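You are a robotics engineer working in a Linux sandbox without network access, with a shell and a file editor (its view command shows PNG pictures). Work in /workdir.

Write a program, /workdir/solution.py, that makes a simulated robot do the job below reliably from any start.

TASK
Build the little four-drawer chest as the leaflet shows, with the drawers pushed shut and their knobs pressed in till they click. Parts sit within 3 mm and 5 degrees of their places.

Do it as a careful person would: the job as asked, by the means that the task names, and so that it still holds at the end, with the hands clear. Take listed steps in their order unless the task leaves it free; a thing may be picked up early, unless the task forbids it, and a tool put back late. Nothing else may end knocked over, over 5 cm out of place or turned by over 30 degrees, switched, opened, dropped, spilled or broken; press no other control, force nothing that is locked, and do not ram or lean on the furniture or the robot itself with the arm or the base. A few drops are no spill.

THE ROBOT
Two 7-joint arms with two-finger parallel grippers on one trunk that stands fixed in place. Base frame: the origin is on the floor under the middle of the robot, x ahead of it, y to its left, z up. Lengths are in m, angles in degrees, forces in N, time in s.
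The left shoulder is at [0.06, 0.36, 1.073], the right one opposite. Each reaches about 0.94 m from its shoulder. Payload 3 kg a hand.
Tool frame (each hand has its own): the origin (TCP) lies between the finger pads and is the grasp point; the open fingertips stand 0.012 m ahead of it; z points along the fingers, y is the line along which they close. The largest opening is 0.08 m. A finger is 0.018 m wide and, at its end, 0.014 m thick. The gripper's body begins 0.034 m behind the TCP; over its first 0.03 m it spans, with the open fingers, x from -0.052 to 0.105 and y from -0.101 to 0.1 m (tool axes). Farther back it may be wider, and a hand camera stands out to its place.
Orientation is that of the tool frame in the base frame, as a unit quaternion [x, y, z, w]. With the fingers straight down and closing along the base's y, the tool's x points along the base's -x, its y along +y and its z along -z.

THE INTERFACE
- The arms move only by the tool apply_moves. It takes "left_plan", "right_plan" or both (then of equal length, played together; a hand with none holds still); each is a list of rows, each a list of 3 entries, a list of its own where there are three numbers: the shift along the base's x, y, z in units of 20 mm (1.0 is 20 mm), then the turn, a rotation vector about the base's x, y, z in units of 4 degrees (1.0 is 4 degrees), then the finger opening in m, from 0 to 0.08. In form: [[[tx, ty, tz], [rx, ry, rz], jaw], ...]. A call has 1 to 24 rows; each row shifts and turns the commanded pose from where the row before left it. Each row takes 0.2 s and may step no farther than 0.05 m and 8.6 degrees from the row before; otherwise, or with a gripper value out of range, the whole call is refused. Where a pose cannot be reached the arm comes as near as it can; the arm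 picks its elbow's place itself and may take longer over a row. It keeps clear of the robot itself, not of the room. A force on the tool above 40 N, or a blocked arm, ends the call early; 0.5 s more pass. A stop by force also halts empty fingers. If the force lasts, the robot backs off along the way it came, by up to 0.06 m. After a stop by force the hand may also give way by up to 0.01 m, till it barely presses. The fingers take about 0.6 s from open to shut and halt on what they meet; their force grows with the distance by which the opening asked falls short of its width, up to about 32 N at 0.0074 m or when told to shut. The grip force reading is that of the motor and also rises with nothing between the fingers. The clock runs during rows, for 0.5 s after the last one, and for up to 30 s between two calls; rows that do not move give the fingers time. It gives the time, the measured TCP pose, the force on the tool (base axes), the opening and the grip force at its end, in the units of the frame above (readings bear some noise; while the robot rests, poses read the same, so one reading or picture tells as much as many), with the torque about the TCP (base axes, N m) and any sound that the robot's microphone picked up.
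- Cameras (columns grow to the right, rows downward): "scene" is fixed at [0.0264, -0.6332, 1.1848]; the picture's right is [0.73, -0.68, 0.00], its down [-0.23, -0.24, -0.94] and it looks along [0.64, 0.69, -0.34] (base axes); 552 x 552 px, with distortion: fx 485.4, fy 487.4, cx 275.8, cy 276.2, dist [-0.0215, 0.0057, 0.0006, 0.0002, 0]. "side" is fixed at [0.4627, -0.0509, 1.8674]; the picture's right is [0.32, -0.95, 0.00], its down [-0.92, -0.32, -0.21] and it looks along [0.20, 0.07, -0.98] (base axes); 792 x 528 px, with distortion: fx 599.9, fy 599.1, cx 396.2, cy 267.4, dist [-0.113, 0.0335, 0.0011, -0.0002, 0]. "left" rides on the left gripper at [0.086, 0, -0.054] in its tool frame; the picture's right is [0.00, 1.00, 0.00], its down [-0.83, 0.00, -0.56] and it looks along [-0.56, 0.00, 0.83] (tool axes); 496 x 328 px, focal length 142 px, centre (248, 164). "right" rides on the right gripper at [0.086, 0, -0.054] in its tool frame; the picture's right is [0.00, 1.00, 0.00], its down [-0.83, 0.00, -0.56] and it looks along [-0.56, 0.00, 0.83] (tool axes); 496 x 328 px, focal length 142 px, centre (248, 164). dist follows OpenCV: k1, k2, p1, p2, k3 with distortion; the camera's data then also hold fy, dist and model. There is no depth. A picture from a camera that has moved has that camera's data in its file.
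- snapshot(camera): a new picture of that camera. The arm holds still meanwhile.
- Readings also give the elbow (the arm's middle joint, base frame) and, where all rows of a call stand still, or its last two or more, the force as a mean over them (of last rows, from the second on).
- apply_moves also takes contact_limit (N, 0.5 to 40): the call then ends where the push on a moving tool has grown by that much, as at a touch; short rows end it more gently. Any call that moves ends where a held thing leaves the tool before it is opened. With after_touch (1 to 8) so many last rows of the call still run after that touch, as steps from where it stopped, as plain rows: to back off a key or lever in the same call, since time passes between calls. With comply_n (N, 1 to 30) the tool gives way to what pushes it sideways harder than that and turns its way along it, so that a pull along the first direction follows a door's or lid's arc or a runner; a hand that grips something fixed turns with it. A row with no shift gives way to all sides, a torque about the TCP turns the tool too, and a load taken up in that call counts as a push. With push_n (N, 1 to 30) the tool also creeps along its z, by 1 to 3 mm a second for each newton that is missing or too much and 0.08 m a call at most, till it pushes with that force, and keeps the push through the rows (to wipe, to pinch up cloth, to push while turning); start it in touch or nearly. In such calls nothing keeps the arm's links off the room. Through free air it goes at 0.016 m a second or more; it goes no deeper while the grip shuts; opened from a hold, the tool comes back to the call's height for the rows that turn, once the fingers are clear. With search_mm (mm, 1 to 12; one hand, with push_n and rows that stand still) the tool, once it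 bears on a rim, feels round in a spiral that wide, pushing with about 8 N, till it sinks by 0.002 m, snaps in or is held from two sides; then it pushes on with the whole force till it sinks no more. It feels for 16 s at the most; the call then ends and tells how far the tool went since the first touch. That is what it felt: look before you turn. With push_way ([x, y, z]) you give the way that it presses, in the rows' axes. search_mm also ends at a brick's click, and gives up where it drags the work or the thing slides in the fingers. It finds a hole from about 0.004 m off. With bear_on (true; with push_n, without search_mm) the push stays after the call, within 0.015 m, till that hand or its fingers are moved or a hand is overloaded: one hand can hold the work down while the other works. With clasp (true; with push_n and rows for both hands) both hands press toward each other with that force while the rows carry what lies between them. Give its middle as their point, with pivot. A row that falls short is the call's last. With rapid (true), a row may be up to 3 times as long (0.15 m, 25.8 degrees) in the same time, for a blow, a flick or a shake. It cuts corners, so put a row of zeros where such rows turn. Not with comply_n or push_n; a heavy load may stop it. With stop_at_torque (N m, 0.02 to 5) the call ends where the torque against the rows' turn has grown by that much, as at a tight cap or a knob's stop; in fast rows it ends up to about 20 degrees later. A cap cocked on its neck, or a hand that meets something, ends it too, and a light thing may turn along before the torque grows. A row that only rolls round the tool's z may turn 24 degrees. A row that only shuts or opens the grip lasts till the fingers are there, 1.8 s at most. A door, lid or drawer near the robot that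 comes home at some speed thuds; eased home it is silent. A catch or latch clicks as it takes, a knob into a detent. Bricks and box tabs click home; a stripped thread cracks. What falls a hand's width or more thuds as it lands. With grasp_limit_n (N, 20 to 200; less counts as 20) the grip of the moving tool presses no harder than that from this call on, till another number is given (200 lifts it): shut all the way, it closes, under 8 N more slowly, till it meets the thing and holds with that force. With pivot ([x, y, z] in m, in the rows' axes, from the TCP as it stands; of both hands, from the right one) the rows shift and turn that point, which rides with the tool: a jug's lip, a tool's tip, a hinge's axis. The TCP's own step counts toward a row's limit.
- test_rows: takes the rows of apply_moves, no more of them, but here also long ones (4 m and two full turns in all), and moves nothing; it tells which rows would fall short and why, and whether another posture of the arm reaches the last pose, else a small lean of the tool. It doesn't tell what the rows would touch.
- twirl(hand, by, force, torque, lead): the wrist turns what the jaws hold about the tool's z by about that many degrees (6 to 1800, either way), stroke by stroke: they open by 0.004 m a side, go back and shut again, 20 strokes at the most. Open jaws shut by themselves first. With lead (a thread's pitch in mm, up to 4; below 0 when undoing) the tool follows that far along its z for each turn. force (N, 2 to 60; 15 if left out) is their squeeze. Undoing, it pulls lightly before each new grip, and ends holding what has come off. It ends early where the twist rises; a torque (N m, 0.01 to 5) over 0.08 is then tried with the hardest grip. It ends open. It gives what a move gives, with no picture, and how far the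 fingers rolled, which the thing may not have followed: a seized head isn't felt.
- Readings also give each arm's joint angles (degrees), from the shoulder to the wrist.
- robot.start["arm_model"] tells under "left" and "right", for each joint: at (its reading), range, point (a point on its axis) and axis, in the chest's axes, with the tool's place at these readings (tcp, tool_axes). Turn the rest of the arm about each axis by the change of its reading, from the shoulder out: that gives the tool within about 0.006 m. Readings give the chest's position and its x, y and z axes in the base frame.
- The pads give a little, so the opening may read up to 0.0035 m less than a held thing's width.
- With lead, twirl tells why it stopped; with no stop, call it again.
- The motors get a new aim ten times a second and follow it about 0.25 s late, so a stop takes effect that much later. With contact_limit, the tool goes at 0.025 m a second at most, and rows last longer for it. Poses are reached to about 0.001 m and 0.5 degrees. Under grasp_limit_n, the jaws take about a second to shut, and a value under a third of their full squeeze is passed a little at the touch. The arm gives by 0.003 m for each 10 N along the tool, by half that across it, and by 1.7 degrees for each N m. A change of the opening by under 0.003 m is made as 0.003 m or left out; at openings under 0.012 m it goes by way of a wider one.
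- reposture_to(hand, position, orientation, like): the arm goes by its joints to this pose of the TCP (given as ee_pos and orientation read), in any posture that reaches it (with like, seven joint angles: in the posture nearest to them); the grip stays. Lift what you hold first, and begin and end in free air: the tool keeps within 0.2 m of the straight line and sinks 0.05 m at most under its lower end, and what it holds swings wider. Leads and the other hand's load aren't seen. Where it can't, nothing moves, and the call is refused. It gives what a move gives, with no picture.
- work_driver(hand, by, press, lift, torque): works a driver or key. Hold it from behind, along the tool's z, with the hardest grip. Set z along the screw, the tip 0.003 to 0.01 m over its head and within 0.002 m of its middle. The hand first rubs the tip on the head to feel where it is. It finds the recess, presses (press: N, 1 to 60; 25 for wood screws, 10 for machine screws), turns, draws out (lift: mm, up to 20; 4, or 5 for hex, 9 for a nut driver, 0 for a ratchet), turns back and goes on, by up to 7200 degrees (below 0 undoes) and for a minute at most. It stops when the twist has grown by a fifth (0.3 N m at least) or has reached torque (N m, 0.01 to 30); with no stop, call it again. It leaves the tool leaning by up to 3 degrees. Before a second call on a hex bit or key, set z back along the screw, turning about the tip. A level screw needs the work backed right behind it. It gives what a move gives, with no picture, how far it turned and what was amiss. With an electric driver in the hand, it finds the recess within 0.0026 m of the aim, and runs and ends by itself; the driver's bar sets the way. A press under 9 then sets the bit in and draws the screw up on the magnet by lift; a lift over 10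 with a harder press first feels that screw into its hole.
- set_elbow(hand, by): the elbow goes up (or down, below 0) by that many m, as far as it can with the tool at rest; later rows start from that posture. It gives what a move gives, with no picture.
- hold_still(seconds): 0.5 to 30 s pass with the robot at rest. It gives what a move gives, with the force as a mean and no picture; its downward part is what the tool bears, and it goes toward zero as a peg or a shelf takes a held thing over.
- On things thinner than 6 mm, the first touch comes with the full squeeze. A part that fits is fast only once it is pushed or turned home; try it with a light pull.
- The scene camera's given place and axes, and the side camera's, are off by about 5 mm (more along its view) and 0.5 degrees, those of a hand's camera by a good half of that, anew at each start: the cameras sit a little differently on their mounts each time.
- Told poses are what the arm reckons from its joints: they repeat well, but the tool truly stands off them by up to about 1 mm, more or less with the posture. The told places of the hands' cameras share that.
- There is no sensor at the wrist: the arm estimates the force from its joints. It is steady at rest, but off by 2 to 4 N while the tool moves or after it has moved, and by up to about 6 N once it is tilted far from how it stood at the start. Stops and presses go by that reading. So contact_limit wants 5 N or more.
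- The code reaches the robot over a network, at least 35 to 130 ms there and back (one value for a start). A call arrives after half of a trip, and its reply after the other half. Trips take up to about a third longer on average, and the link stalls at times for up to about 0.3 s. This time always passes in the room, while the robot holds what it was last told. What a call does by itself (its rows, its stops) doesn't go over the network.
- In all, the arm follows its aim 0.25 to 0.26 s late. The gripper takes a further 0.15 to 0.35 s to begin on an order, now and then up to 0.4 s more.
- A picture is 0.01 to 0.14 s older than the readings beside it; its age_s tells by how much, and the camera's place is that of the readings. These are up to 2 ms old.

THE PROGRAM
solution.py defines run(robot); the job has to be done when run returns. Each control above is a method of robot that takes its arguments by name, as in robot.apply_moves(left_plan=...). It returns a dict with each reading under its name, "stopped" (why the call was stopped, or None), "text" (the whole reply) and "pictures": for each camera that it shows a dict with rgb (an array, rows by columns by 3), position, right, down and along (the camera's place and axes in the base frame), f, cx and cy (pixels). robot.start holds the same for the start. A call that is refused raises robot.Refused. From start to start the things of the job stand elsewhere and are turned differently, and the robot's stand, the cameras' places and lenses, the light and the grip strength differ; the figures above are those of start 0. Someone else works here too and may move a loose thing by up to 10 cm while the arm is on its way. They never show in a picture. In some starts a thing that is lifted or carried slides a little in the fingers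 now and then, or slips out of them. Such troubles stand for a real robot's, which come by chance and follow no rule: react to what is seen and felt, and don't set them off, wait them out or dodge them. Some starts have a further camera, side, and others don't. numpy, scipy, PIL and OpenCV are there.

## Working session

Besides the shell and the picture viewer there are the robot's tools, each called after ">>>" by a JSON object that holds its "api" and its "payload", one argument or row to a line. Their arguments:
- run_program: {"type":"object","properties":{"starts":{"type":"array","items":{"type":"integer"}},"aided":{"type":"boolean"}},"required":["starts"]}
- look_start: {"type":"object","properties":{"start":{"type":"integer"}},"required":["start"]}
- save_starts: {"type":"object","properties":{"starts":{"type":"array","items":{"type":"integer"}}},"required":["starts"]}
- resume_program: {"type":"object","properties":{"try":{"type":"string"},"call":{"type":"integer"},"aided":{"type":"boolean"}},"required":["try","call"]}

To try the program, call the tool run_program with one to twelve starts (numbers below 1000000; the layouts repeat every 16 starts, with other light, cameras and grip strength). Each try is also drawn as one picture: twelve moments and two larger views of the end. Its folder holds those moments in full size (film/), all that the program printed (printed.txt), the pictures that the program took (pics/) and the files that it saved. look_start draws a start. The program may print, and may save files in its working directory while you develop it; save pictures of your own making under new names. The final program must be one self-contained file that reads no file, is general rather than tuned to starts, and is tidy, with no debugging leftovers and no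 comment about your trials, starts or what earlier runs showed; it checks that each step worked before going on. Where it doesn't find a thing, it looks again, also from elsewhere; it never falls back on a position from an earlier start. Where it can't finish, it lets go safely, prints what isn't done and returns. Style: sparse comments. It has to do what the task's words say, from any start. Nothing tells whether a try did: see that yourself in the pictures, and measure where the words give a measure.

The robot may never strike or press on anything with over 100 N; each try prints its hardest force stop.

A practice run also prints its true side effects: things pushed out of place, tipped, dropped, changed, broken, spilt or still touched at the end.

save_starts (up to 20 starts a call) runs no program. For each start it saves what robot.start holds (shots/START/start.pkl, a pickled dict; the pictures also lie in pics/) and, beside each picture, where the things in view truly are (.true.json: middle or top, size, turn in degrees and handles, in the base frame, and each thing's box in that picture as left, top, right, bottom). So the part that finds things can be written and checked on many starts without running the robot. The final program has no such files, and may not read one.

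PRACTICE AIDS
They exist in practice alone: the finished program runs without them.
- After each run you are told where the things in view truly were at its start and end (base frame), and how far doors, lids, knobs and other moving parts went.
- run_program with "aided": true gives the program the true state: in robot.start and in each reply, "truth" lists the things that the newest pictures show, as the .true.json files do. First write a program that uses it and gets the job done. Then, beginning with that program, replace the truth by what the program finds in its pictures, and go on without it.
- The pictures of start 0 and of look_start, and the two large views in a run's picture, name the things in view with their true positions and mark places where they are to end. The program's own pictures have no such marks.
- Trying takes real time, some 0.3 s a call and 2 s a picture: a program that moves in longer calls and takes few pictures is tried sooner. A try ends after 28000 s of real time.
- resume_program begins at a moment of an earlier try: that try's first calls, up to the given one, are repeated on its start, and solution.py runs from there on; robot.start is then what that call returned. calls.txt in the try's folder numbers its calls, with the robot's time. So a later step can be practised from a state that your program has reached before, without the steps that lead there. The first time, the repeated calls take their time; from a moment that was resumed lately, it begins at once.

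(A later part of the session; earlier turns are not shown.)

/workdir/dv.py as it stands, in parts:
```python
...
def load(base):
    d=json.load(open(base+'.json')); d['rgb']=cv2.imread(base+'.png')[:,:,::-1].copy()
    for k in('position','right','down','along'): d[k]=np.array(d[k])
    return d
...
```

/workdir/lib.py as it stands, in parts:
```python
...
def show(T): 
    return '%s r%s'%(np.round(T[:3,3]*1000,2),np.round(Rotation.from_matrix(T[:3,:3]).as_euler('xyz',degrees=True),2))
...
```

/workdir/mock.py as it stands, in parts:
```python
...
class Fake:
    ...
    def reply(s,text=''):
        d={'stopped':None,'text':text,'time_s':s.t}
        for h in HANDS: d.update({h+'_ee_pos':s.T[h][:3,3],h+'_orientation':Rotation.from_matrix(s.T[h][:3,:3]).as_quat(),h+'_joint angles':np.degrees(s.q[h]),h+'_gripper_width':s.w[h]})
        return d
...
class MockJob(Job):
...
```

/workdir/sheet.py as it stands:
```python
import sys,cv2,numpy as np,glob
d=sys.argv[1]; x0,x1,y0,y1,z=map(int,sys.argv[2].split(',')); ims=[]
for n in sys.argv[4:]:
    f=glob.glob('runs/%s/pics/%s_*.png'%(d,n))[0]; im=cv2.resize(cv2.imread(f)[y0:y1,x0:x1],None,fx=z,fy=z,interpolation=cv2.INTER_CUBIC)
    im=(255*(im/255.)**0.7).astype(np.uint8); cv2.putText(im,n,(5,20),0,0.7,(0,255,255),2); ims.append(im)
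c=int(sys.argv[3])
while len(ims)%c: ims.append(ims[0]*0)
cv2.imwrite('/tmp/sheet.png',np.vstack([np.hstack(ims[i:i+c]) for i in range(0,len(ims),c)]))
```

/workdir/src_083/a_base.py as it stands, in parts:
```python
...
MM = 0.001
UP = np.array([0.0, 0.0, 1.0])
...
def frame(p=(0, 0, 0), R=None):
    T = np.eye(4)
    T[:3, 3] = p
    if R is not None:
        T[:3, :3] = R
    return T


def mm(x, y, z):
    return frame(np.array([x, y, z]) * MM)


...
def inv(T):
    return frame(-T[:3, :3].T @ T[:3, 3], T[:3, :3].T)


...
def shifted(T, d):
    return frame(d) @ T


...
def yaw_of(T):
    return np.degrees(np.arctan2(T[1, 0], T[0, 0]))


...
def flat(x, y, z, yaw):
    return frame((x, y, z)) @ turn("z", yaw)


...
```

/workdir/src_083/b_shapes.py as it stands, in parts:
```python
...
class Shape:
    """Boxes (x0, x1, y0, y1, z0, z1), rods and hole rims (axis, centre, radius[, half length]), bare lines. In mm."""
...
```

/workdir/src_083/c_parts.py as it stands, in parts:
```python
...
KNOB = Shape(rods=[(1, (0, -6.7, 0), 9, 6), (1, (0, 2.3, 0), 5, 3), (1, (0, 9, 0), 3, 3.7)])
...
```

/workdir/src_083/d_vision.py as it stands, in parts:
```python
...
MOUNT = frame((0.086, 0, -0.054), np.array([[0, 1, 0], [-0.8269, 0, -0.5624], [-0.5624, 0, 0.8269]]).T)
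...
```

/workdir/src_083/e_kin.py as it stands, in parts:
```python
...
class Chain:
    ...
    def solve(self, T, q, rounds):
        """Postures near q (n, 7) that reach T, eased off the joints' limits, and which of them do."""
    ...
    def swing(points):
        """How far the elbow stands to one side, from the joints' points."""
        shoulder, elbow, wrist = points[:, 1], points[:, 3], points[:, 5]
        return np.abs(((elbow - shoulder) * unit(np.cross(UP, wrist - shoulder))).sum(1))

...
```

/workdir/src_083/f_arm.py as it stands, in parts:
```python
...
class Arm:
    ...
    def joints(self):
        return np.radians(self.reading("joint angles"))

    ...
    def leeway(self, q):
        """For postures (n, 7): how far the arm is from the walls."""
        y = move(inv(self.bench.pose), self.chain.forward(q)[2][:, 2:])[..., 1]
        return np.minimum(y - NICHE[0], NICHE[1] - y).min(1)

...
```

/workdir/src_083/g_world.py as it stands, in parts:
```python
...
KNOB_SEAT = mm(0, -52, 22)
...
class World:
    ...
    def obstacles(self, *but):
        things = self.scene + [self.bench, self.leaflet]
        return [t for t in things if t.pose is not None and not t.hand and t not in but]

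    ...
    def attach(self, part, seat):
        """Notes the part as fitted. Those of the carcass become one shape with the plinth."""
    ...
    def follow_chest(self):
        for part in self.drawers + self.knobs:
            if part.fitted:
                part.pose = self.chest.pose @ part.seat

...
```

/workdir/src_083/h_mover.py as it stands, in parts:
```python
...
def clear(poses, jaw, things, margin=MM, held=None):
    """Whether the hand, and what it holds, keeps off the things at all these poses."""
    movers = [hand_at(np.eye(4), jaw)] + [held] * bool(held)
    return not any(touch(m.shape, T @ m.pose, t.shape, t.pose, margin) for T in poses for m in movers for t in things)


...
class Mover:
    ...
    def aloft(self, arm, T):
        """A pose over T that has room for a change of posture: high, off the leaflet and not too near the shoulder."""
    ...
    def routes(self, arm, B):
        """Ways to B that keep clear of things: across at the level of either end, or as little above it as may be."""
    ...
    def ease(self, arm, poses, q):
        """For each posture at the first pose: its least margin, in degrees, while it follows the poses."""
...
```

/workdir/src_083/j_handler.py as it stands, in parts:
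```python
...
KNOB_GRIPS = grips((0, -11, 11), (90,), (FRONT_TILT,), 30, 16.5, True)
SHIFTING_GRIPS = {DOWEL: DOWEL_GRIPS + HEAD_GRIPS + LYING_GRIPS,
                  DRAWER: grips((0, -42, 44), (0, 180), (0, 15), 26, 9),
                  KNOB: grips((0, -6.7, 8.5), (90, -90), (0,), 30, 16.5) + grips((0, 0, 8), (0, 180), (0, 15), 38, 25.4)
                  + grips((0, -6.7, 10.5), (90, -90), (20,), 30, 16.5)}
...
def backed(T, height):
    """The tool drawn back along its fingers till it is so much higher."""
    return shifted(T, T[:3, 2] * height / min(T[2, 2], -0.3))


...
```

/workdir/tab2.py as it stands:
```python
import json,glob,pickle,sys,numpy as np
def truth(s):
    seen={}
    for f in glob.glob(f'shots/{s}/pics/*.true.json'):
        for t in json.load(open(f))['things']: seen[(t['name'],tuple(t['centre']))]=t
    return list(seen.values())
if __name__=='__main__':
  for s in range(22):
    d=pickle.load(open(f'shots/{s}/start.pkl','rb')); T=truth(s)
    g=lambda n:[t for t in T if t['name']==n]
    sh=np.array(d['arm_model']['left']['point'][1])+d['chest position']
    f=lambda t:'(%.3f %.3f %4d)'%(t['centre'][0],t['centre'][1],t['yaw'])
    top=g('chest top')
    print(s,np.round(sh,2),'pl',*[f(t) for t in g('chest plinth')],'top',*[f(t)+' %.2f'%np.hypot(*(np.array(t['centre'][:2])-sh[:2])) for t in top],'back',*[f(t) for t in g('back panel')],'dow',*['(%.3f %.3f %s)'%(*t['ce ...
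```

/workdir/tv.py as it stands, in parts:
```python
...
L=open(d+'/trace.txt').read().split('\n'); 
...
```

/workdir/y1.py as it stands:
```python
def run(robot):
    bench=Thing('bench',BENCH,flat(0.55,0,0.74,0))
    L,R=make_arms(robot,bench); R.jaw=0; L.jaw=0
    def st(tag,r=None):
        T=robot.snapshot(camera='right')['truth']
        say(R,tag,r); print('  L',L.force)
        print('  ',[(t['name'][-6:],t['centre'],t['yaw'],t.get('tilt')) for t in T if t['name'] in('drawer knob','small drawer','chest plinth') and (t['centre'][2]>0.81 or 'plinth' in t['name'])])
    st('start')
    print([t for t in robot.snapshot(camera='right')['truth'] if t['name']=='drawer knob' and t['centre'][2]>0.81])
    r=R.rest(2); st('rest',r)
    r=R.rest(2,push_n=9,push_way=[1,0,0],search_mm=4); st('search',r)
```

```bash
cd /workdir && ls -l --time-style=full-iso y1.py sheet.py runs/085_start124/ | cut -c25-; ls -l --time-style=full-iso runs/084_*/film.png | cut -c25-; nproc; uptime; grep -A32 "# # fit_knob" runs/082_start102/trace.txt | sed -n 18,36p | cut -c1-250
```

```text
  521 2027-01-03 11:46:58.749389561 +0000 sheet.py
  662 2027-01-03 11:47:20.144904193 +0000 y1.py



   16401 1970-01-01 00:00:00.000000000 +0000 calls.txt
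    4096 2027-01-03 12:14:22.256981740 +0000 film
 1216648 1970-01-01 00:00:00.000000000 +0000 film.png
    4096 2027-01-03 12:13:05.387792881 +0000 pics
    1274 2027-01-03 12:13:05.392978066 +0000 printed.txt
  126888 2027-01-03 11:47:49.825488790 +0000 solution.py
     569 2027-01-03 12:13:04.814646716 +0000 trace.txt
 1219455 1970-01-01 00:00:00.000000000 +0000 runs/084_start122/film.png
 1299331 1970-01-01 00:00:00.000000000 +0000 runs/084_start123/film.png
 1278219 1970-01-01 00:00:00.000000000 +0000 runs/084_start124/film.png
 1091705 1970-01-01 00:00:00.000000000 +0000 runs/084_start125/film.png
 1255423 1970-01-01 00:00:00.000000000 +0000 runs/084_start126/film.png
 1231377 1970-01-01 00:00:00.000000000 +0000 runs/084_start127/film.png
 1215750 1970-01-01 00:00:00.000000000 +0000 runs/084_start128/film.png
 1101315 1970-01-01 00:00:00.000000000 +0000 runs/084_start129/film.png
 1219065 1970-01-01 00:00:00.000000000 +0000 runs/084_start130/film.png
 1119632 1970-01-01 00:00:00.000000000 +0000 runs/084_start131/film.png
 1186761 1970-01-01 00:00:00.000000000 +0000 runs/084_start132/film.png
 1232088 1970-01-01 00:00:00.000000000 +0000 runs/084_start133/film.png
2
 12:14:47 up  4:22,  0 users,  load average: 0.01, 0.01, 0.03
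666.7 r apply n1  [614.2  89.8 793.7] r[-179.7  -47.1   -0.8] F[ 1.3 -1.5 -1.8] w0.0306  @e[30, -20, 123] q[30, 47, 13, 98, -101, 35, -55] M[0.26, 0.02, 0.1]
667.4 r apply n1  [614.2  89.9 793.8] r[-179.7  -47.1   -0.8] F[ 1.1 -1.5 -2. ] w0.0306  @e[30, -20, 123] q[30, 47, 13, 98, -100, 35, -55] M[0.26, 0.0, 0.1]
669.1 r apply n5  [569.   90.8 794.2] r[-179.7  -47.1   -0.8] F[ 1.4 -1.6 -1.7] w0.0306  @e[28, -20, 125] q[33, 43, 13, 105, -102, 38, -50] M[0.34, 0.06, -0.05]
# # fit_knob
672.9 r apply n11  [ 593.1 -196.9  811.8] r[179.9 -46.9   1.4] F[ 0.9 -0.9 -2.5] w0.0306  @e[27, -31, 132] q[11, 26, 6, 128, -147, 23, -22] M[0.18, 0.09, 0.2]
# sight v90 knob m0.76 [ 650.9 -196.5  756.7] r[ -0.   -0.  -88.5] TRUE[2.1 0.5 1.3]
674.6 r apply n5  [ 618.5 -197.3  787.7] r[179.8 -46.9   2. ] F[ 0.5 -1.1 -2.5] w0.0306  @e[29, -31, 130] q[10, 32, 6, 122, -149, 23, -22] M[0.19, -0.06, 0.07]
# sight v91 knob m0.86 [ 650.6 -196.1  756.7] r[ -0.   -0.  -88.2] TRUE[2.4 0.1 1.3]
676.4 r apply n6 {'contact_limit': 6} [ 639.3 -196.5  767.4] r[179.8 -46.9   2. ] F[ 0.3 -1.4 -1.3] w0.0306  @e[31, -31, 127] q[9, 37, 6, 116, -150, 23, -22] M[0.19, 0.02, 0.21]
677.6 r apply n1  [ 639.6 -197.2  768. ] r[179.8 -46.9   2. ] F[ 0.6 -1.4 -1.5] w0.0163  @e[31, -31, 127] q[9, 37, 6, 116, -150, 23, -22] M[0.17, 0.03, 0.12]
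678.5 r apply n2  [ 639.6 -197.2  768. ] r[179.8 -46.9   2. ] F[ 0.5 -1.7 -1.5] w0.0163  @e[31, -31, 127] q[9, 37, 6, 116, -150, 23, -22] M[0.19, 0.01, 0.14]
681.9 r apply n14  [ 607.5 -197.6  809.3] r[179.8 -46.9   2. ] F[ 0.7 -1.4 -1.6] w0.0163  @e[28, -31, 131] q[10, 28, 6, 125, -148, 22, -23] M[0.44, 0.04, 0.05]
685.2 r apply n13  [568.9  23.6 793.2] r[-179.8  -46.8   -0.9] F[ 1.1 -2.6 -2.1] w0.0163  @e[28, -22, 127] q[29, 38, 11, 114, -110, 34, -43] M[0.31, -0.01, 0.33]
# held v92 knob m0.58 off [ 0.1  1.8 -0.3] r[-0. -0. -0.] TRUE[1.1 0.7 2.3]
# sight v92 plinth m0.65 [680.8  56.4 738.3] r[  0.   -0.  -90.5] TRUE[2.2 0.6 1.7]
686.6 r apply n1  [574.1  23.8 793.9] r[-179.8  -46.8   -0.9] F[ 0.4 -2.2 -2.5] w0.0163  @e[28, -22, 127] q[29, 38, 11, 113, -110, 34, -43] M[0.16, -0.08, 0.22]
# held v93 knob m0.44 off [ 0.   0.5 -0.3] r[-0. -0. -0.] TRUE[3.  0.7 1.7]
# sight v93 plinth m0.57 [681.3  56.  738.3] r[  0.   -0.  -90.4] TRUE[1.7 1.  1.7]
687.9 r apply n1  [576.4  23.5 793.7] r[179.8 -47.1  -0.2] F[ 0.5 -1.7 -2.9] w0.0163  @e[28, -22, 127] q[29, 38, 10, 112, -110, 34, -43] M[0.14, -0.13, 0.17]
```

```bash
cd /workdir; cat mock.py; cat mall.sh; awk '/# # fit_knob/{n++} n>=1&&n<=3' runs/083_start113/trace.txt | grep -v "^# held\|^# sight" | sed 's/ F\[.*@e/ e/; s/ M\[.*//' | cut -c1-170 | head -64
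```

```text
"""kinematic mock: perfect perception, own IK. python3 mock.py starts..."""
from lib import *
import sys,time
from tab2 import truth
class Refused(Exception): pass
class Fake:
    Refused=Refused
    def __init__(s,n):
        s.start=pickle.load(open(f'shots/{n}/start.pkl','rb')); st=s.start
        chest=frame(st['chest position'],np.array(st['chest axes']).T)
        s.ch={h:Chain(st['arm_model'][h],chest) for h in HANDS}; s.q={h:np.radians(st[h+'_joint angles']) for h in HANDS}
        s.T={h:frame(st[h+'_ee_pos'],Rotation.from_quat(st[h+'_orientation']).as_matrix()) for h in HANDS}; s.w={h:0.08 for h in HANDS}; s.t=0; s.log=[]; s.rep=0
    def follow(s,h,plan,fine):
        T,q=s.T[h],s.q[h][None]; ok=True
        for r in plan:
            B=nudged(T,np.r_[np.array(r[0])*0.02,np.radians(r[1])*4])
            if fine: assert np.linalg.norm(r[0])<=2.5001 and np.linalg.norm(r[1])<=2.1501,r
            for X in sampled([T,B],0.05,12)[1:]:
                q,re_,_=s.ch[h].solve(X,q,5)
                if not re_[0] or s.ch[h].margin(q)[0]<8: q,re_,_=s.ch[h].solve(X,q,40)
                ok&=bool(re_[0])
            T=B
        return T,q[0],ok
    def reply(s,text=''):
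        d={'stopped':None,'text':text,'time_s':s.t}
        for h in HANDS: d.update({h+'_ee_pos':s.T[h][:3,3],h+'_orientation':Rotation.from_matrix(s.T[h][:3,:3]).as_quat(),h+'_joint angles':np.degrees(s.q[h]),h+'_gripper_width':s.w[h]})
        return d
    def apply_moves(s,**k):
        h='left' if 'left_plan' in k else 'right'; plan=k[h+'_plan']; assert 0<len(plan)<=24
        if 'contact_limit' in k and s.stop: plan=[[list(np.array(r[0])*s.stop),r[1],r[2]] for r in plan]
        s.T[h],s.q[h],ok=s.follow(h,plan,True); s.t+=0.2*len(plan)+0.6
        if not ok: print('   !short',h,show(s.T[h]),np.degrees(s.q[h]).round())
        s.w[h]=max(plan[-1][2],s.width.get(h,0))
        return s.reply('heard: snap' if k.get('push_n',0)>=12 else '')
    width={}; stop=None
    def test_rows(s,**k):
        h='left' if 'left_plan' in k else 'right'; assert len(k[h+'_plan'])<=24
        return {'text':'' if s.follow(h,k[h+'_plan'],False)[2] else 'fall short'}
    def set_elbow(s,hand,by):
        q=s.q[hand].copy(); q[2]*=0.3; q2,ok,_=s.ch[hand].solve(s.T[hand],q[None],30)
        if ok[0]: s.q[hand]=q2[0]
        return s.reply()
    def reposture_to(s,hand,position,orientation,like):
        T=frame(position,Rotation.from_quat(orientation).as_matrix()); q,ok,_=s.ch[hand].solve(T,np.radians([like]),40)
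        if not ok[0]: raise Refused()
        s.T[hand],s.q[hand]=T,q[0]; s.t+=4; s.rep+=1
        return s.reply()
def layout(n):
    th=truth_things(truth(n%16)+truth(n%16+16) if n%16<6 else truth(n%16)); W={}
    for t in th:
        if not any(apart(t.pose,o.pose)[0]<0.004 for o in W.get(t.shape,[])): W.setdefault(t.shape,[]).append(t)
    return W
EDGE={3,7,8,9,11,13,15}
class MockJob(Job):
    def find_bench(s):
        w=s.world; L=layout(s.n); Rb=turn('z',-45 if s.n%16==1 else 0)
        w.rack.pose=L[BACK][0].pose@inv(w.panels[3].home)
        ds=L[DRAWER]; M=ds[0].pose; M=min(ds,key=lambda t:(inv(M)@t.pose)[0,3]).pose; w.board.pose=M@inv(w.drawers[0].home)
        y=move(inv(Rb),(w.rack.pose[:3,3]+w.board.pose[:3,3])/2)[1]
        w.bench.pose=Rb@frame((0.595 if s.n%16 in EDGE else 0.545,y,0.74))
        w.leaflet.shape=Shape(np.array([((0.35 if s.n%16 in EDGE else 0.385)+0.3*z,0.6,-0.4,0.4,z,z+0.03) for z in np.arange(0,0.3,0.03)])/MM,step=12)
    def survey(s):
        s.views_from(SURVEY); w=s.world; L=layout(s.n); w.leaflet.pose=w.bench.pose
        for p in w.parts:
            if p.holder: p.pose=p.holder.pose@p.home
        w.chest.pose=L[PLINTH][0].pose; w.top.pose=L[TOP][0].pose
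        ds=[frame(t.pose[:3,3]) for t in L[DOWEL]]
        if len(ds)<2: ds.append(w.rack.pose@mm(112,0,9))
        for d,T in zip(w.dowels,ds): d.pose=T
    def sight(s,*a,**k): return 0
    def search(s,p): pass
    def sight_held(s,v,p): p.match=1
    def back_has_shifted(s,a): return False
    def choose_station(s):
        t=time.time(); super().choose_station(); X=inv(s.world.bench.pose)@s.station@inv(FACING); s.note('station(%.0f %.0f %.0f) %.1fs'%(X[0,3]*1e3,X[1,3]*1e3,yaw_of(X),time.time()-t))
    def note(s,x): print(x,end=' ',flush=True)
    def grasp(s,arm,part,grip):
        s.note('%s:%s%s'%(arm.hand[0].upper(),part.name[:4],'*'*s.robot.rep)); s.robot.rep=0
        g=arm.grip
        def gg(j):
            s.robot.width={arm.hand:grip.width} if j==0 else {}; arm.grip=g; return g(j)
        arm.grip=gg; super().grasp(arm,part,grip)
    def release(s,arm,away): s.robot.width={}; super().release(arm,away)
    def tamp(s,*a): pass
    def strokes(s,path):
        s.note('stroke(%d)'%len(path)); return super().strokes(path)
    def set_down(s,*a): s.note("down"); super().set_down(*a)
    def steady_chest(s):
        if not s.steadying:
            super().steady_chest(); X=inv(s.world.chest.pose)@s.steadying.pose; s.note('hold(%.0f %.0f t%.0f)'%(X[0,3]*1e3,X[1,3]*1e3,np.degrees(np.arccos(min(1,-X[2,2])))))
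Arm.look=lambda s:None
fit=locate=lambda *a,**k:None
import lib; lib.refine=lambda *a:1
import lib; lib.fit=lib.locate=fit; lib.misfit=lambda *a:0; World.slot_contrast=lambda *a:1
if __name__=='__main__':
  for n in map(int,sys.argv[1:]):
    t=time.time(); print('==',n,end=' '); f=Fake(n); j=MockJob(f); j.n=n
    try: j.build(); j.withdraw()
    except Trouble as e: print('TROUBLE',e,end=' ')
    print('| sim %.0f real %.0f'%(f.t,time.time()-t))
export OMP_NUM_THREADS=1; cd /workdir; (python3 mock.py 0 1 2 3 4 5 6 7 > /tmp/m0.txt 2>&1 &  python3 mock.py 8 9 10 11 12 13 14 15 > /tmp/m1.txt 2>&1; wait); cat /tmp/m0.txt /tmp/m1.txt | sed 's/L:left L:righ L:midd L:back/PANELS/; s/R:knob R:knob R:knob R:knob/KNOBS/; s/ station([0-9 ]*) 0.[0-9]s//; s/hold(-*0 42 t0)/H/g' | cut -c1-400 | head -60
# # fit_knob
805.9 r apply n10  [ 356.2 -486.4  812.8] r[-179.9  -47.2  -45. ] e[15, -39, 138] q[-22, 2, 4, 169, -148, 40, -6]
807.6 r apply n5  [ 374.9 -506.1  788.8] r[-179.8  -47.1  -45.1] e[19, -41, 137] q[-23, 11, 3, 164, -152, 42, -4]
809.4 r apply n6 {'contact_limit': 6} [ 390.2 -522.1  768.2] r[-179.8  -47.1  -45.1] e[22, -43, 135] q[-24, 17, 2, 159, -154, 44, -3]
810.6 r apply n1  [ 389.8 -521.9  768.7] r[179.8 -46.9 -44.8] e[22, -43, 135] q[-24, 17, 2, 159, -154, 43, -4]
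811.5 r apply n2  [ 389.8 -521.9  768.7] r[179.8 -46.9 -44.8] e[22, -43, 135] q[-24, 17, 2, 159, -154, 43, -4]
814.9 r apply n14  [ 367.  -499.2  810.7] r[179.8 -46.9 -44.8] e[16, -40, 138] q[-22, 4, 3, 166, -149, 39, -7]
818.0 r apply n12  [ 442.5 -322.7  794.4] r[179.7 -47.  -28.2] e[21, -35, 136] q[-6, 14, 17, 157, -131, 43, -14]
819.7 r apply n1  [ 448.9 -327.4  794. ] r[179.7 -47.1 -27.6] e[22, -35, 136] q[-6, 14, 17, 156, -132, 42, -14]
822.2 r apply n6 {'contact_limit': 6} [ 473.3 -340.7  794.3] r[179.8 -47.  -27.7] e[22, -36, 136] q[-8, 16, 15, 153, -134, 40, -16]
823.7 r apply n3 {'contact_limit': 6} [ 481.8 -343.5  794.8] r[179.8 -47.  -27.7] e[23, -36, 135] q[-8, 16, 14, 152, -135, 40, -16]
825.5 r apply n6 {'push_n': 12, 'push_way': [0.8844485266853533, -0.4666377649106857, -1.8066866638531187e-06]} [ 483.6 -344.4  794.7] r[179.7 -46.6 -27.6] e[23, -36, 135
827.0 r apply n1  [ 485.8 -345.6  794.8] r[179.8 -47.  -27.7] e[23, -36, 135] q[-8, 17, 14, 151, -135, 39, -17]
827.8 r apply n1  [ 485.8 -345.6  794.8] r[179.8 -47.  -27.7] e[23, -36, 135] q[-8, 17, 14, 151, -135, 39, -17]
829.4 r apply n5  [ 447.3 -325.9  794.9] r[179.9 -47.3 -27.8] e[21, -35, 136] q[-6, 14, 16, 157, -132, 42, -14]
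# # fit_knob
831.1 l apply n5  [ 625.7 -307.4  908.7] r[149.9  -0.2   2.2] e[29, 13, 111] q[41, 69, 14, 41, 9, 48, -139]
836.7 l apply n24  [ 306.1  112.7 1023.7] r[179.9   0.5 134.7] e[3, 48, 138] q[64, -35, -19, 158, -13, 56, 10]
838.0 l apply n4  [ 306.7  112.  1089.2] r[179.8   0.4 134.7] e[2, 49, 137] q[64, -39, -16, 150, -11, 67, 10]
844.8 r apply n24  [ 440.5 -469.7  858.5] r[-177.4   -1.8 -129.7] e[14, -38, 139] q[-10, 0, -6, 158, -8, 20, -60]
847.0 r apply n8  [ 449.  -478.9  810.6] r[ 180.     0.3 -135. ] e[20, -40, 137] q[-12, 11, -5, 154, 5, 15, -66]
848.8 r apply n5  [ 449.7 -478.2  787.8] r[ 180.     0.3 -135. ] e[22, -40, 136] q[-12, 16, -3, 153, 6, 11, -66]
850.6 r apply n5 {'contact_limit': 6} [ 448.6 -479.   765. ] r[ 179.9    0.3 -135. ] e[24, -41, 134] q[-14, 20, -2, 152, 7, 8, -67]
851.7 r apply n1  [ 448.6 -479.3  765.2] r[-180.     0.1 -135. ] e[24, -40, 134] q[-13, 20, -2, 152, 7, 7, -67]
852.7 r apply n2  [ 448.6 -479.3  765.2] r[-180.     0.1 -135. ] e[24, -40, 134] q[-13, 20, -2, 152, 7, 7, -67]
854.3 r apply n5  [ 448.7 -479.1  777.5] r[-180.     0.1 -135. ] e[23, -40, 135] q[-12, 18, -3, 153, 6, 9, -66]
856.3 r apply n7  [ 396.7 -529.7  783.5] r[-180.     0.1 -135. ] e[20, -42, 136] q[-22, 14, -3, 158, 6, 7, -76]
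857.3 r apply n1  [ 396.7 -529.7  783.4] r[-180.     0.1 -135. ] e[20, -42, 136] q[-22, 14, -3, 158, 6, 7, -76]
859.0 r apply n6 {'contact_limit': 5} [ 396.5 -529.5  765.1] r[-180.     0.1 -135. ] e[22, -43, 135] q[-23, 18, -2, 158, 7, 4, -77]
860.0 r apply n1  [ 396.5 -529.5  765.1] r[-180.     0.1 -135. ] e[22, -43, 135] q[-23, 18, -2, 158, 7, 4, -77]
860.8 r apply n1  [ 396.6 -529.5  765.1] r[-180.     0.1 -135. ] e[22, -43, 135] q[-23, 18, -2, 158, 7, 4, -77]
862.1 r apply n4  [ 395.9 -529.4  804.8] r[-179.9   -0.  -135. ] e[18, -41, 137] q[-21, 9, -5, 160, 4, 11, -75]
867.9 r apply n24  [ 307.7 -608.6 1089.8] r[-179.9   -0.2  135. ] e[-2, -27, 138] q[-46, -36, 1, 150, 0, 66, 0]
868.6 r apply n1  [ 307.6 -608.6 1089.9] r[-180.    -0.1  134.8] e[-2, -27, 138] q[-46, -36, 1, 150, 0, 66, 0]
874.7 l apply n24  [ 610.9 -287.3  938.8] r[150.9   1.9   8.6] e[28, 14, 118] q[44, 56, 6, 60, 19, 42, -136]
875.9 l apply n3  [ 626.7 -308.8  939. ] r[150.    0.2   2.2] e[29, 13, 111] q[44, 69, 8, 37, 16, 53, -140]
878.1 l apply n6  [ 627.7 -308.6  897.4] r[149.9   0.2   2.2] e[29, 13, 109] q[44, 73, 8, 36, 16, 51, -141]
879.5 l apply n3 {'contact_limit': 6} [ 627.5 -308.7  889.7] r[149.9   0.2   2.2] e[29, 13, 108] q[44, 74, 8, 34, 16, 51, -141]
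880.9 l apply n4 {'push_n': 26, 'push_way': [-0.0, -0.0, -1.0], 'bear_on': True} [ 629.1 -309.1  889.3] r[149.3  -0.2   2.2] e[29, 13, 108] q[44, 75, 9, 33, 16, 50, -141]
883.1 r apply n3  [ 301.9 -602.8 1059.5] r[-180.    -0.1  134.8] e[-2, -27, 138] q[-46, -36, 0, 155, 0, 62, 0]
886.5 r repos n0 {'hand': 'right'} [ 383.3 -600.2 1059.3] r[179.9 -47.3 -45. ] e[-3, -30, 138] q[-42, -34, -8, 167, -79, 0, -107]
# test r n3  (row 4: the arm would meet the robot's body; short by 0.009 m and 0.0 degrees; 
# test r n4  (row 3: joint 4 at its end (1 is at the shoulder); short by 0.02 m and 0.0 degr
# test r n4  (row 7: joint 4 at its end (1 is at the shoulder); short by 0.018 m and 0.0 deg
# test r n4  (row 3: the arm would meet the robot's body; short by 0.013 m and 0.0 degrees; 
# test r n9  (row 8: the arm would meet the robot's body; short by 0.004 m and 0.0 degrees; 
888.2 r apply n1  [ 365.  -624.6 1059.1] r[-179.7  -47.2  -44.9] e[-3, -30, 138] q[-43, -33, -14, 166, -81, -3, -111]
890.8 r repos n0 {'hand': 'right'} [ 383.7 -599.8 1059.7] r[179.7 -47.  -44.7] e[5, -27, 139] q[-66, -29, 18, 151, -134, -13, -42]
895.3 r apply n15  [ 354.9 -486.3  813.5] r[-179.7  -47.   -45.3] e[15, -39, 139] q[-38, 2, 21, 169, -148, 40, -7]
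897.2 r apply n5  [ 374.1 -507.   787.7] r[-179.7  -47.   -45.3] e[18, -43, 137] q[-40, 12, 18, 164, -152, 44, -7]
899.0 r apply n6 {'contact_limit': 6} [ 388.8 -520.6  768.3] r[-179.7  -47.   -45.3] e[21, -45, 135] q[-40, 18, 17, 160, -154, 46, -8]
900.2 r apply n1  [ 389.1 -520.2  767.9] r[-179.8  -47.   -44.7] e[21, -45, 135] q[-40, 18, 17, 160, -154, 46, -8]
901.1 r apply n2  [ 389.1 -520.2  767.9] r[-179.8  -47.   -44.7] e[21, -45, 135] q[-40, 18, 17, 160, -154, 46, -8]
904.5 r apply n14  [ 366.1 -497.9  810.4] r[-179.8  -47.   -44.7] e[16, -40, 138] q[-39, 5, 19, 167, -150, 40, -7]
908.0 r apply n14  [ 473.1 -262.2  794. ] r[-179.7  -46.9  -28.5] e[24, -37, 134] q[-18, 21, 37, 151, -121, 49, -23]
909.5 r apply n1  [ 480.2 -265.8  793.5] r[-179.9  -46.8  -28.6] e[24, -37, 134] q[-19, 22, 36, 150, -121, 49, -23]
911.0 r apply n1  [ 477.  -263.9  794. ] r[-179.7  -46.9  -28.5] e[24, -37, 134] q[-18, 21, 37, 150, -121, 49, -23]
912.5 r apply n1  [ 480.7 -265.7  793.9] r[-179.9  -46.8  -28.6] e[24, -37, 134] q[-19, 22, 36, 150, -121, 49, -24]
914.0 r apply n1  [ 481.6 -264.4  794.4] r[-179.8  -46.9  -29. ] e[24, -37, 134] q[-18, 22, 36, 150, -121, 49, -24]
915.8 r apply n6 {'contact_limit': 6} [ 505.8 -278.8  794.2] r[-179.8  -46.9  -29. ] e[25, -38, 134] q[-20, 23, 34, 147, -123, 47, -26]
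917.2 r apply n3 {'contact_limit': 6} [ 514.3 -283.4  794.2] r[-179.9  -46.6  -28.9] e[25, -38, 134] q[-20, 24, 34, 146, -123, 46, -26]
918.4 r apply n1  [ 514.3 -283.4  794.7] r[179.9 -47.  -28.7] e[25, -38, 133] q[-20, 24, 34, 146, -123, 47, -26]
919.2 r apply n1  [ 514.3 -283.4  794.7] r[179.9 -47.  -28.7] e[25, -38, 133] q[-20, 24, 34, 146, -123, 47, -26]
920.8 r apply n5  [ 474.6 -261.6  793.3] r[179.9 -47.  -28.7] e[24, -36, 134] q[-17, 21, 36, 151, -120, 50, -23]
```

```bash
cd /workdir && export OMP_NUM_THREADS=1; python3 tv.py 083_start113 920 950 | sed 's/ F\[.*@e/ e/; s/ M\[.*//' | cut -c1-150 | head -30; cat > n7.py <<'E'
from mock import *
import json,glob
E=[]
with open('runs/083_start113/checks.pkl','rb') as f:
    while 1:
        try: E.append(pickle.load(f))
        except EOFError: break
def setup(e,q,dchest=np.eye(4),n=1):
    f=Fake(n); j=MockJob(f); j.n=n; W=j.world
    W.rack.pose,W.board.pose,W.bench.pose=e['rack'],e['board'],e['bench']; W.leaflet.shape=Shape(e['leaflet'][0].reshape(-1,6)/MM,step=12); W.leaflet.pose=e['leaflet'][1]
    for p,(pose,hand,fitted,seat),more in zip(W.parts,e['parts'],e['more']):
        if fitted: W.attach(p,seat)
        p.pose,p.hand=pose,hand; p.origin,p.colours,p.match,p.count=more
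    W.chest.pose=W.chest.pose@dchest; W.follow_chest(); j.station=W.chest.pose
    return f,j
if __name__=='__main__':
    e=next(e for e in E if e['k']==21)
    print(show(e['parts'][0][0]))
    p=json.load(open(sorted(glob.glob('runs/084_start129/pics/*right.json'))[-1]))
    T=frame(p['position'],Rotation.from_matrix(np.array([p[k] for k in('right','down','along')]).T).as_matrix())@inv(MOUNT); print(show(T))
    for q3 in (36,20,0,-15):
        f,j=setup(e,None); W=j.world; L,R=j.arms
        d=next(d for d in W.drawers if d.seat[0,3]<0 and d.seat[2,3]<0.05)
        C=T@inv(d.seat@KNOB_SEAT@mm(0,-38,0)@KNOB_GRIPS[0].pose); W.chest.pose=flat(*C[:2,3],W.level,yaw_of(C)); W.follow_chest()
        A=shifted(T,-W.chest.pose[:3,1]*0.006); q=np.radians([[-17+(36-q3)*0.9,21,q3,151,-120,50,-23]]); q,ok,pts=R.chain.solve(A,q,2)
        f.T['right'],f.q['right'],f.w['right']=A,q[0],0.03; R.jaw=0.03; f.T['left']=j.home(L); f.q['left']=L.chain.solve(f.T['left'],np.radians([[64,-39,-16,150,-11,67,10]]),5)[0][0]
        R.state.update(f.reply()); R.aim=A; L.aim=L.pose
        print(show(W.chest.pose),np.degrees(q).round(),ok,R.chain.swing(pts),R.leeway(q))
        home=j.home(R)
        for name,B in (('home',home),('aloft',j.aloft(R,A)),('homeR',frame(home[:3,3],A[:3,:3])),('mid',frame((home+A)[:3,3]/2+0.07*UP,A[:3,:3])),('knob',backed(W.knobs[2].pose@SHIFTING_GRIPS[KNOB][0].pose,0.045))):
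            print('  ',name,[round(float(j.ease(R,[A]+w,R.joints[None])[0]),1) for w in j.routes(R,B)])
        print([(t.name,m) for m in (0,0.002,0.004,0.008,0.011) for t in j.obstacles(R) if not clear([A],0.03,[t],m)])
E
python3 n7.py
```

```text
# # fit_knob
#S v116 knob m0.74 [347.4 -580.5 757.2] r[-134.5] T[-0.4 -0.5 0.8]
#S v117 knob m0.82 [347.2 -581.1 757.2] r[-134.6] T[-0.2 0.1 0.8]
939.5 r n5 {cl: 6} [342.4 -576.2 765.8] r[-180 -0.4 -44.7] F[-1.4 1.2 -1.5] w304 
#H v118 knob m0.66 off [-0.1 -2.4 -0] r[-0] T[2.1 -1.8 0.5]
946.3 r n1 [393.1 -526.5 784.2] r[180 -0.3 -45.2] F[1 0.2 -2.8] w166 
948.0 r n6 {cl: 5} [393.7 -526.2 766.1] r[180 -0.3 -45.2] F[-0.4 0.3 -1.2] w166 TOUCH6
[ 557.18 -345.47  739.51] r[  -0.    -0.  -118.9]
[ 497.26 -277.31  794.2 ] r[-179.99  -46.91  -26.06]
[ 576.3  -353.38  739.31] r[   0.      0.   -116.05] [[ -17.   21.   36.  151. -120.   50.  -23.]] [False] [0.06719532] [0.28415027]
   home [-13.1, -0.0, -0.0, -0.0, 0.0, 0.0, 0.0, 0.0, -13.1, -0.0, -0.0, -0.0, 0.0, 0.0, 0.0, 0.0, -13.1, -0.0, -0.0, -0.0, 0.0, 0.0, 0.0, 0.0]
   aloft [6.8, 6.8, 6.8, 0.7, 7.3, 7.5, 7.5, 7.8, 6.8, 6.8, 6.8, 0.7, 7.3, 7.5, 7.5, 7.8, 6.8, 6.8, 6.8, 0.7, 7.3, 7.5, 7.5, 7.8]
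   homeR [0.0, -0.0, 0.0, 0.0, 0.0, 0.0, 0.0, 0.0, 0.0, -0.0, 0.0, 0.0, 0.0, 0.0, 0.0, 0.0, 0.0, -0.0, 0.0, 0.0, 0.0, 0.0, 0.0, 0.0]
   mid [2.9, 5.0, 0.0, 0.0, 2.6, 2.6, 2.6, 6.4, 2.9, 5.0, 0.0, 0.0, 2.6, 2.6, 2.6, 5.6, 2.9, 5.0, 0.0, 0.0, 2.6, 2.6, 2.6, 5.6]
   knob [0.0, 0.0, 0.0, 0.0, 0.0, 0.0, 0.0, 0.0, 0.0, 0.0, 0.0, 0.0]
[]
[ 576.3  -353.38  739.31] r[   0.      0.   -116.05] [[  -3.   21.   20.  151. -120.   50.  -23.]] [False] [0.03957653] [0.30728778]
   home [-15.6, -0.0, -0.0, -0.0, 0.0, 0.0, 0.0, 0.0, -15.6, -0.0, -0.0, -0.0, 0.0, 0.0, 0.0, 0.0, -15.6, -0.0, -0.0, -0.0, 0.0, 0.0, 0.0, 0.0]
   aloft [13.4, 13.4, 13.4, 7.1, 13.9, 14.0, 14.0, 14.3, 13.4, 13.4, 13.4, 7.1, 13.9, 14.0, 14.0, 14.3, 13.4, 13.4, 13.4, 7.1, 13.9, 14.0, 14.0, 14.3]
   homeR [0.0, -0.2, -0.0, -0.0, 0.0, 0.0, 0.0, 0.0, 0.0, -0.2, -0.0, -0.0, 0.0, 0.0, 0.0, 0.0, 0.0, -0.2, -0.0, -0.0, 0.0, 0.0, 0.0, 0.0]
   mid [1.6, 2.3, 0.0, 0.0, 2.3, 2.3, 2.3, 7.4, 1.6, 2.3, 0.0, 0.0, 2.3, 2.3, 2.3, 7.5, 1.6, 2.3, 0.0, 0.0, 2.3, 2.3, 2.3, 7.5]
   knob [0.0, 0.0, 0.0, 0.0, 0.0, 0.0, 0.0, 0.0, 0.0, 0.0, 0.0, 0.0]
[]
[ 576.3  -353.38  739.31] r[   0.      0.   -116.05] [[  15.   21.    0.  151. -120.   50.  -23.]] [False] [0.00007405] [0.32930201]
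   home [-2.7, -0.1, -0.0, -1.4, 0.0, 0.0, 0.0, 0.0, -2.7, -0.1, -0.0, -1.4, 0.0, 0.0, 0.0, 0.0, -2.7, -0.1, -0.0, -1.4, 0.0, 0.0, 0.0, 0.0]
   aloft [16.5, 16.5, 16.5, 11.2, 16.5, 16.5, 16.5, 16.5, 16.5, 16.5, 16.5, 11.2, 16.5, 16.5, 16.5, 16.5, 16.5, 16.5, 16.5, 11.2, 16.5, 16.5, 16.5, 16.5]
   homeR [-0.0, -8.5, -0.0, -0.0, 0.0, 0.0, 0.0, 0.0, -0.0, -8.5, -0.0, -0.0, 0.0, 0.0, 0.0, 0.0, -0.0, -8.5, -0.0, -0.0, 0.0, 0.0, 0.0, 0.0]
   mid [0.0, 0.0, 0.0, 0.0, 1.8, 1.8, 1.8, 5.7, 0.0, 0.0, 0.0, 0.0, 1.8, 1.8, 1.8, 6.0, 0.0, 0.0, 0.0, 0.0, 1.8, 1.8, 1.8, 6.0]
   knob [0.0, 0.0, 0.0, 0.0, 0.0, 0.0, 0.0, 0.0, 0.0, 0.0, 0.0, 0.0]
[]
[ 576.3  -353.38  739.31] r[   0.      0.   -116.05] [[  29.   21.  -15.  151. -120.   50.  -23.]] [False] [0.03016479] [0.33956414]
   home [-9.7, -4.5, -1.7, -6.4, 0.0, 0.0, 0.0, 0.0, -9.7, -4.5, -1.7, -6.4, 0.0, 0.0, 0.0, 0.0, -9.7, -4.5, -1.7, -6.4, 0.0, 0.0, 0.0, 0.0]
   aloft [15.5, 15.5, 15.5, 9.4, 15.7, 15.7, 15.7, 15.6, 15.5, 15.5, 15.5, 9.4, 15.7, 15.7, 15.7, 15.6, 15.5, 15.5, 15.5, 9.4, 15.7, 15.7, 15.7, 15.6]
   homeR [-8.2, -3.4, -0.0, -0.0, 0.0, 0.0, 0.0, 0.0, -8.2, -3.4, -0.0, -0.0, 0.0, 0.0, 0.0, 0.0, -8.2, -3.4, -0.0, -0.0, 0.0, 0.0, 0.0, 0.0]
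   mid [-0.0, -0.0, 0.0, -0.0, 1.4, 1.3, 1.3, 1.9, -0.0, -0.0, 0.0, -0.0, 1.4, 1.3, 1.3, 2.1, -0.0, -0.0, 0.0, -0.0, 1.4, 1.3, 1.3, 2.1]
   knob [0.0, 0.0, 0.0, 0.0, 0.0, 0.0, 0.0, 0.0, 0.0, 0.0, 0.0, 0.0]
[]
```

```bash
cd /workdir && export OMP_NUM_THREADS=1; sed -i 's/W.chest.pose=flat(\*C\[:2,3\],W.level,yaw_of(C))/W.chest.pose=flat(0.568,-0.3495,W.level,yaw_of(C))/; s/for q3 in (36,20,0,-15):/for q3,back in ((36,0.006),(36,0.002),(0,0.006),(0,0.002),(50,0.002)):/; s/pose\[:3,1\]\*0.006/pose[:3,1]*back/' n7.py; python3 n7.py; ls runs/084_start129/pics | grep png | tail -n 12 | tr '\n' ' '
```

```text
[ 557.18 -345.47  739.51] r[  -0.    -0.  -118.9]
[ 497.26 -277.31  794.2 ] r[-179.99  -46.91  -26.06]
[ 568.   -349.5   739.31] r[   0.      0.   -116.05] [[ -17.   21.   36.  151. -120.   50.  -23.]] [False] [0.06719532] [0.28415027]
   home [-13.1, -0.0, -0.0, -0.0, 0.0, 0.0, 0.0, 0.0, -13.1, -0.0, -0.0, -0.0, 0.0, 0.0, 0.0, 0.0, -13.1, -0.0, -0.0, -0.0, 0.0, 0.0, 0.0, 0.0]
   aloft [6.8, 6.8, 6.8, 0.7, 7.3, 7.5, 7.5, 7.8, 6.8, 6.8, 6.8, 0.7, 7.3, 7.5, 7.5, 7.8, 6.8, 6.8, 6.8, 0.7, 7.3, 7.5, 7.5, 7.8]
   homeR [0.0, -0.0, 0.0, 0.0, 0.0, 0.0, 0.0, 0.0, 0.0, -0.0, 0.0, 0.0, 0.0, 0.0, 0.0, 0.0, 0.0, -0.0, 0.0, 0.0, 0.0, 0.0, 0.0, 0.0]
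   mid [2.9, 5.0, 0.0, 0.0, 2.6, 2.6, 2.6, 6.4, 2.9, 5.0, 0.0, 0.0, 2.6, 2.6, 2.6, 5.6, 2.9, 5.0, 0.0, 0.0, 2.6, 2.6, 2.6, 5.6]
   knob [0.0, 0.0, 0.0, 0.0, 0.0, 0.0, 0.0, 0.0, 0.0, 0.0, 0.0, 0.0]
[]
[ 568.   -349.5   739.31] r[   0.      0.   -116.05] [[ -17.   21.   36.  151. -120.   50.  -23.]] [False] [0.06719532] [0.28415027]
   home [-12.7, -0.0, -0.0, -0.0, 0.0, 0.0, 0.0, 0.0, -12.7, -0.0, -0.0, -0.0, 0.0, 0.0, 0.0, 0.0, -12.7, -0.0, -0.0, -0.0, 0.0, 0.0, 0.0, 0.0]
   aloft [7.0, 7.0, 7.0, 1.0, 7.8, 8.0, 8.0, 8.3, 7.0, 7.0, 7.0, 1.0, 7.6, 7.8, 7.8, 8.1, 7.0, 7.0, 7.0, 1.0, 7.6, 7.8, 7.8, 8.1]
   homeR [0.0, -0.0, 0.0, 0.0, 0.0, 0.0, 0.0, 0.0, 0.0, -0.0, 0.0, 0.0, 0.0, 0.0, 0.0, 0.0, 0.0, -0.0, 0.0, 0.0, 0.0, 0.0, 0.0, 0.0]
   mid [3.7, 5.6, 0.0, 0.0, 3.0, 2.8, 3.0, 6.3, 3.7, 5.6, 0.0, 0.0, 2.6, 2.5, 2.5, 5.5, 3.7, 5.6, 0.0, 0.0, 2.6, 2.5, 2.5, 5.5]
   knob [0.0, 0.0, 0.0, 0.0, 0.0, 0.0, 0.0, 0.0, 0.0, 0.0, 0.0, 0.0]
[('knob', 0.011)]
[ 568.   -349.5   739.31] r[   0.      0.   -116.05] [[  15.   21.    0.  151. -120.   50.  -23.]] [False] [0.00007405] [0.32930201]
   home [-2.7, -0.1, -0.0, -1.4, 0.0, 0.0, 0.0, 0.0, -2.7, -0.1, -0.0, -1.4, 0.0, 0.0, 0.0, 0.0, -2.7, -0.1, -0.0, -1.4, 0.0, 0.0, 0.0, 0.0]
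   aloft [16.5, 16.5, 16.5, 11.2, 16.5, 16.5, 16.5, 16.5, 16.5, 16.5, 16.5, 11.2, 16.5, 16.5, 16.5, 16.5, 16.5, 16.5, 16.5, 11.2, 16.5, 16.5, 16.5, 16.5]
   homeR [-0.0, -8.5, -0.0, -0.0, 0.0, 0.0, 0.0, 0.0, -0.0, -8.5, -0.0, -0.0, 0.0, 0.0, 0.0, 0.0, -0.0, -8.5, -0.0, -0.0, 0.0, 0.0, 0.0, 0.0]
   mid [0.0, 0.0, 0.0, 0.0, 1.8, 1.8, 1.8, 5.7, 0.0, 0.0, 0.0, 0.0, 1.8, 1.8, 1.8, 6.0, 0.0, 0.0, 0.0, 0.0, 1.8, 1.8, 1.8, 6.0]
   knob [0.0, 0.0, 0.0, 0.0, 0.0, 0.0, 0.0, 0.0, 0.0, 0.0, 0.0, 0.0]
[]
[ 568.   -349.5   739.31] r[   0.      0.   -116.05] [[  15.   21.    0.  151. -120.   50.  -23.]] [False] [0.00007405] [0.32930201]
   home [-2.3, -0.0, -0.0, -0.8, 0.0, 0.0, 0.0, 0.0, -2.3, -0.0, -0.0, -0.8, 0.0, 0.0, 0.0, 0.0, -2.3, -0.0, -0.0, -0.8, 0.0, 0.0, 0.0, 0.0]
   aloft [17.0, 17.0, 17.0, 11.7, 17.0, 17.0, 17.0, 17.0, 17.0, 17.0, 17.0, 11.7, 17.0, 17.0, 17.0, 17.0, 17.0, 17.0, 17.0, 11.7, 17.0, 17.0, 17.0, 17.0]
   homeR [-0.0, -8.3, -0.0, -0.0, 0.0, 0.0, 0.0, 0.0, -0.0, -8.3, -0.0, -0.0, 0.0, 0.0, 0.0, 0.0, -0.0, -8.3, -0.0, -0.0, 0.0, 0.0, 0.0, 0.0]
   mid [0.1, 0.3, 0.0, 0.0, 2.2, 2.2, 2.2, 6.1, 0.1, 0.3, 0.0, 0.0, 1.7, 1.7, 1.7, 6.4, 0.1, 0.3, 0.0, 0.0, 1.7, 1.7, 1.7, 6.4]
   knob [0.0, 0.0, 0.0, 0.0, 0.0, 0.0, 0.0, 0.0, 0.0, 0.0, 0.0, 0.0]
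[('knob', 0.011)]
[ 568.   -349.5   739.31] r[   0.      0.   -116.05] [[ -30.   21.   50.  151. -120.   50.  -23.]] [False] [0.0864895] [0.26109588]
   home [-12.1, -0.0, -0.0, -0.0, 0.0, 0.0, 0.0, 0.0, -12.1, -0.0, -0.0, -0.0, 0.0, 0.0, 0.0, 0.0, -12.1, -0.0, -0.0, -0.0, 0.0, 0.0, 0.0, 0.0]
   aloft [2.7, 2.7, 2.7, -2.0, 3.6, 4.0, 4.0, 4.4, 2.7, 2.7, 2.7, -2.0, 3.6, 3.9, 3.9, 2.9, 2.7, 2.7, 2.7, -2.0, 3.6, 3.9, 3.9, 2.9]
   homeR [0.0, -0.0, 0.0, 0.0, 0.0, 0.0, 0.0, 0.0, 0.0, -0.0, 0.0, 0.0, 0.0, 0.0, 0.0, 0.0, 0.0, -0.0, 0.0, 0.0, 0.0, 0.0, 0.0, 0.0]
   mid [0.0, 3.2, 0.0, 0.0, 0.0, 0.0, 0.0, 2.3, 0.0, 3.2, 0.0, 0.0, 0.0, 0.0, 0.0, 1.0, 0.0, 3.2, 0.0, 0.0, 0.0, 0.0, 0.0, 1.0]
   knob [0.0, 0.0, 0.0, 0.0, 0.0, 0.0, 0.0, 0.0, 0.0, 0.0, 0.0, 0.0]
[('knob', 0.011)]
685_right.png 687_right.png 703_right.png 705_right.png 712_right.png 718_right.png 727_left.png 747_right.png 750_right.png 757_right.png 759_right.png 761_right.png 
```

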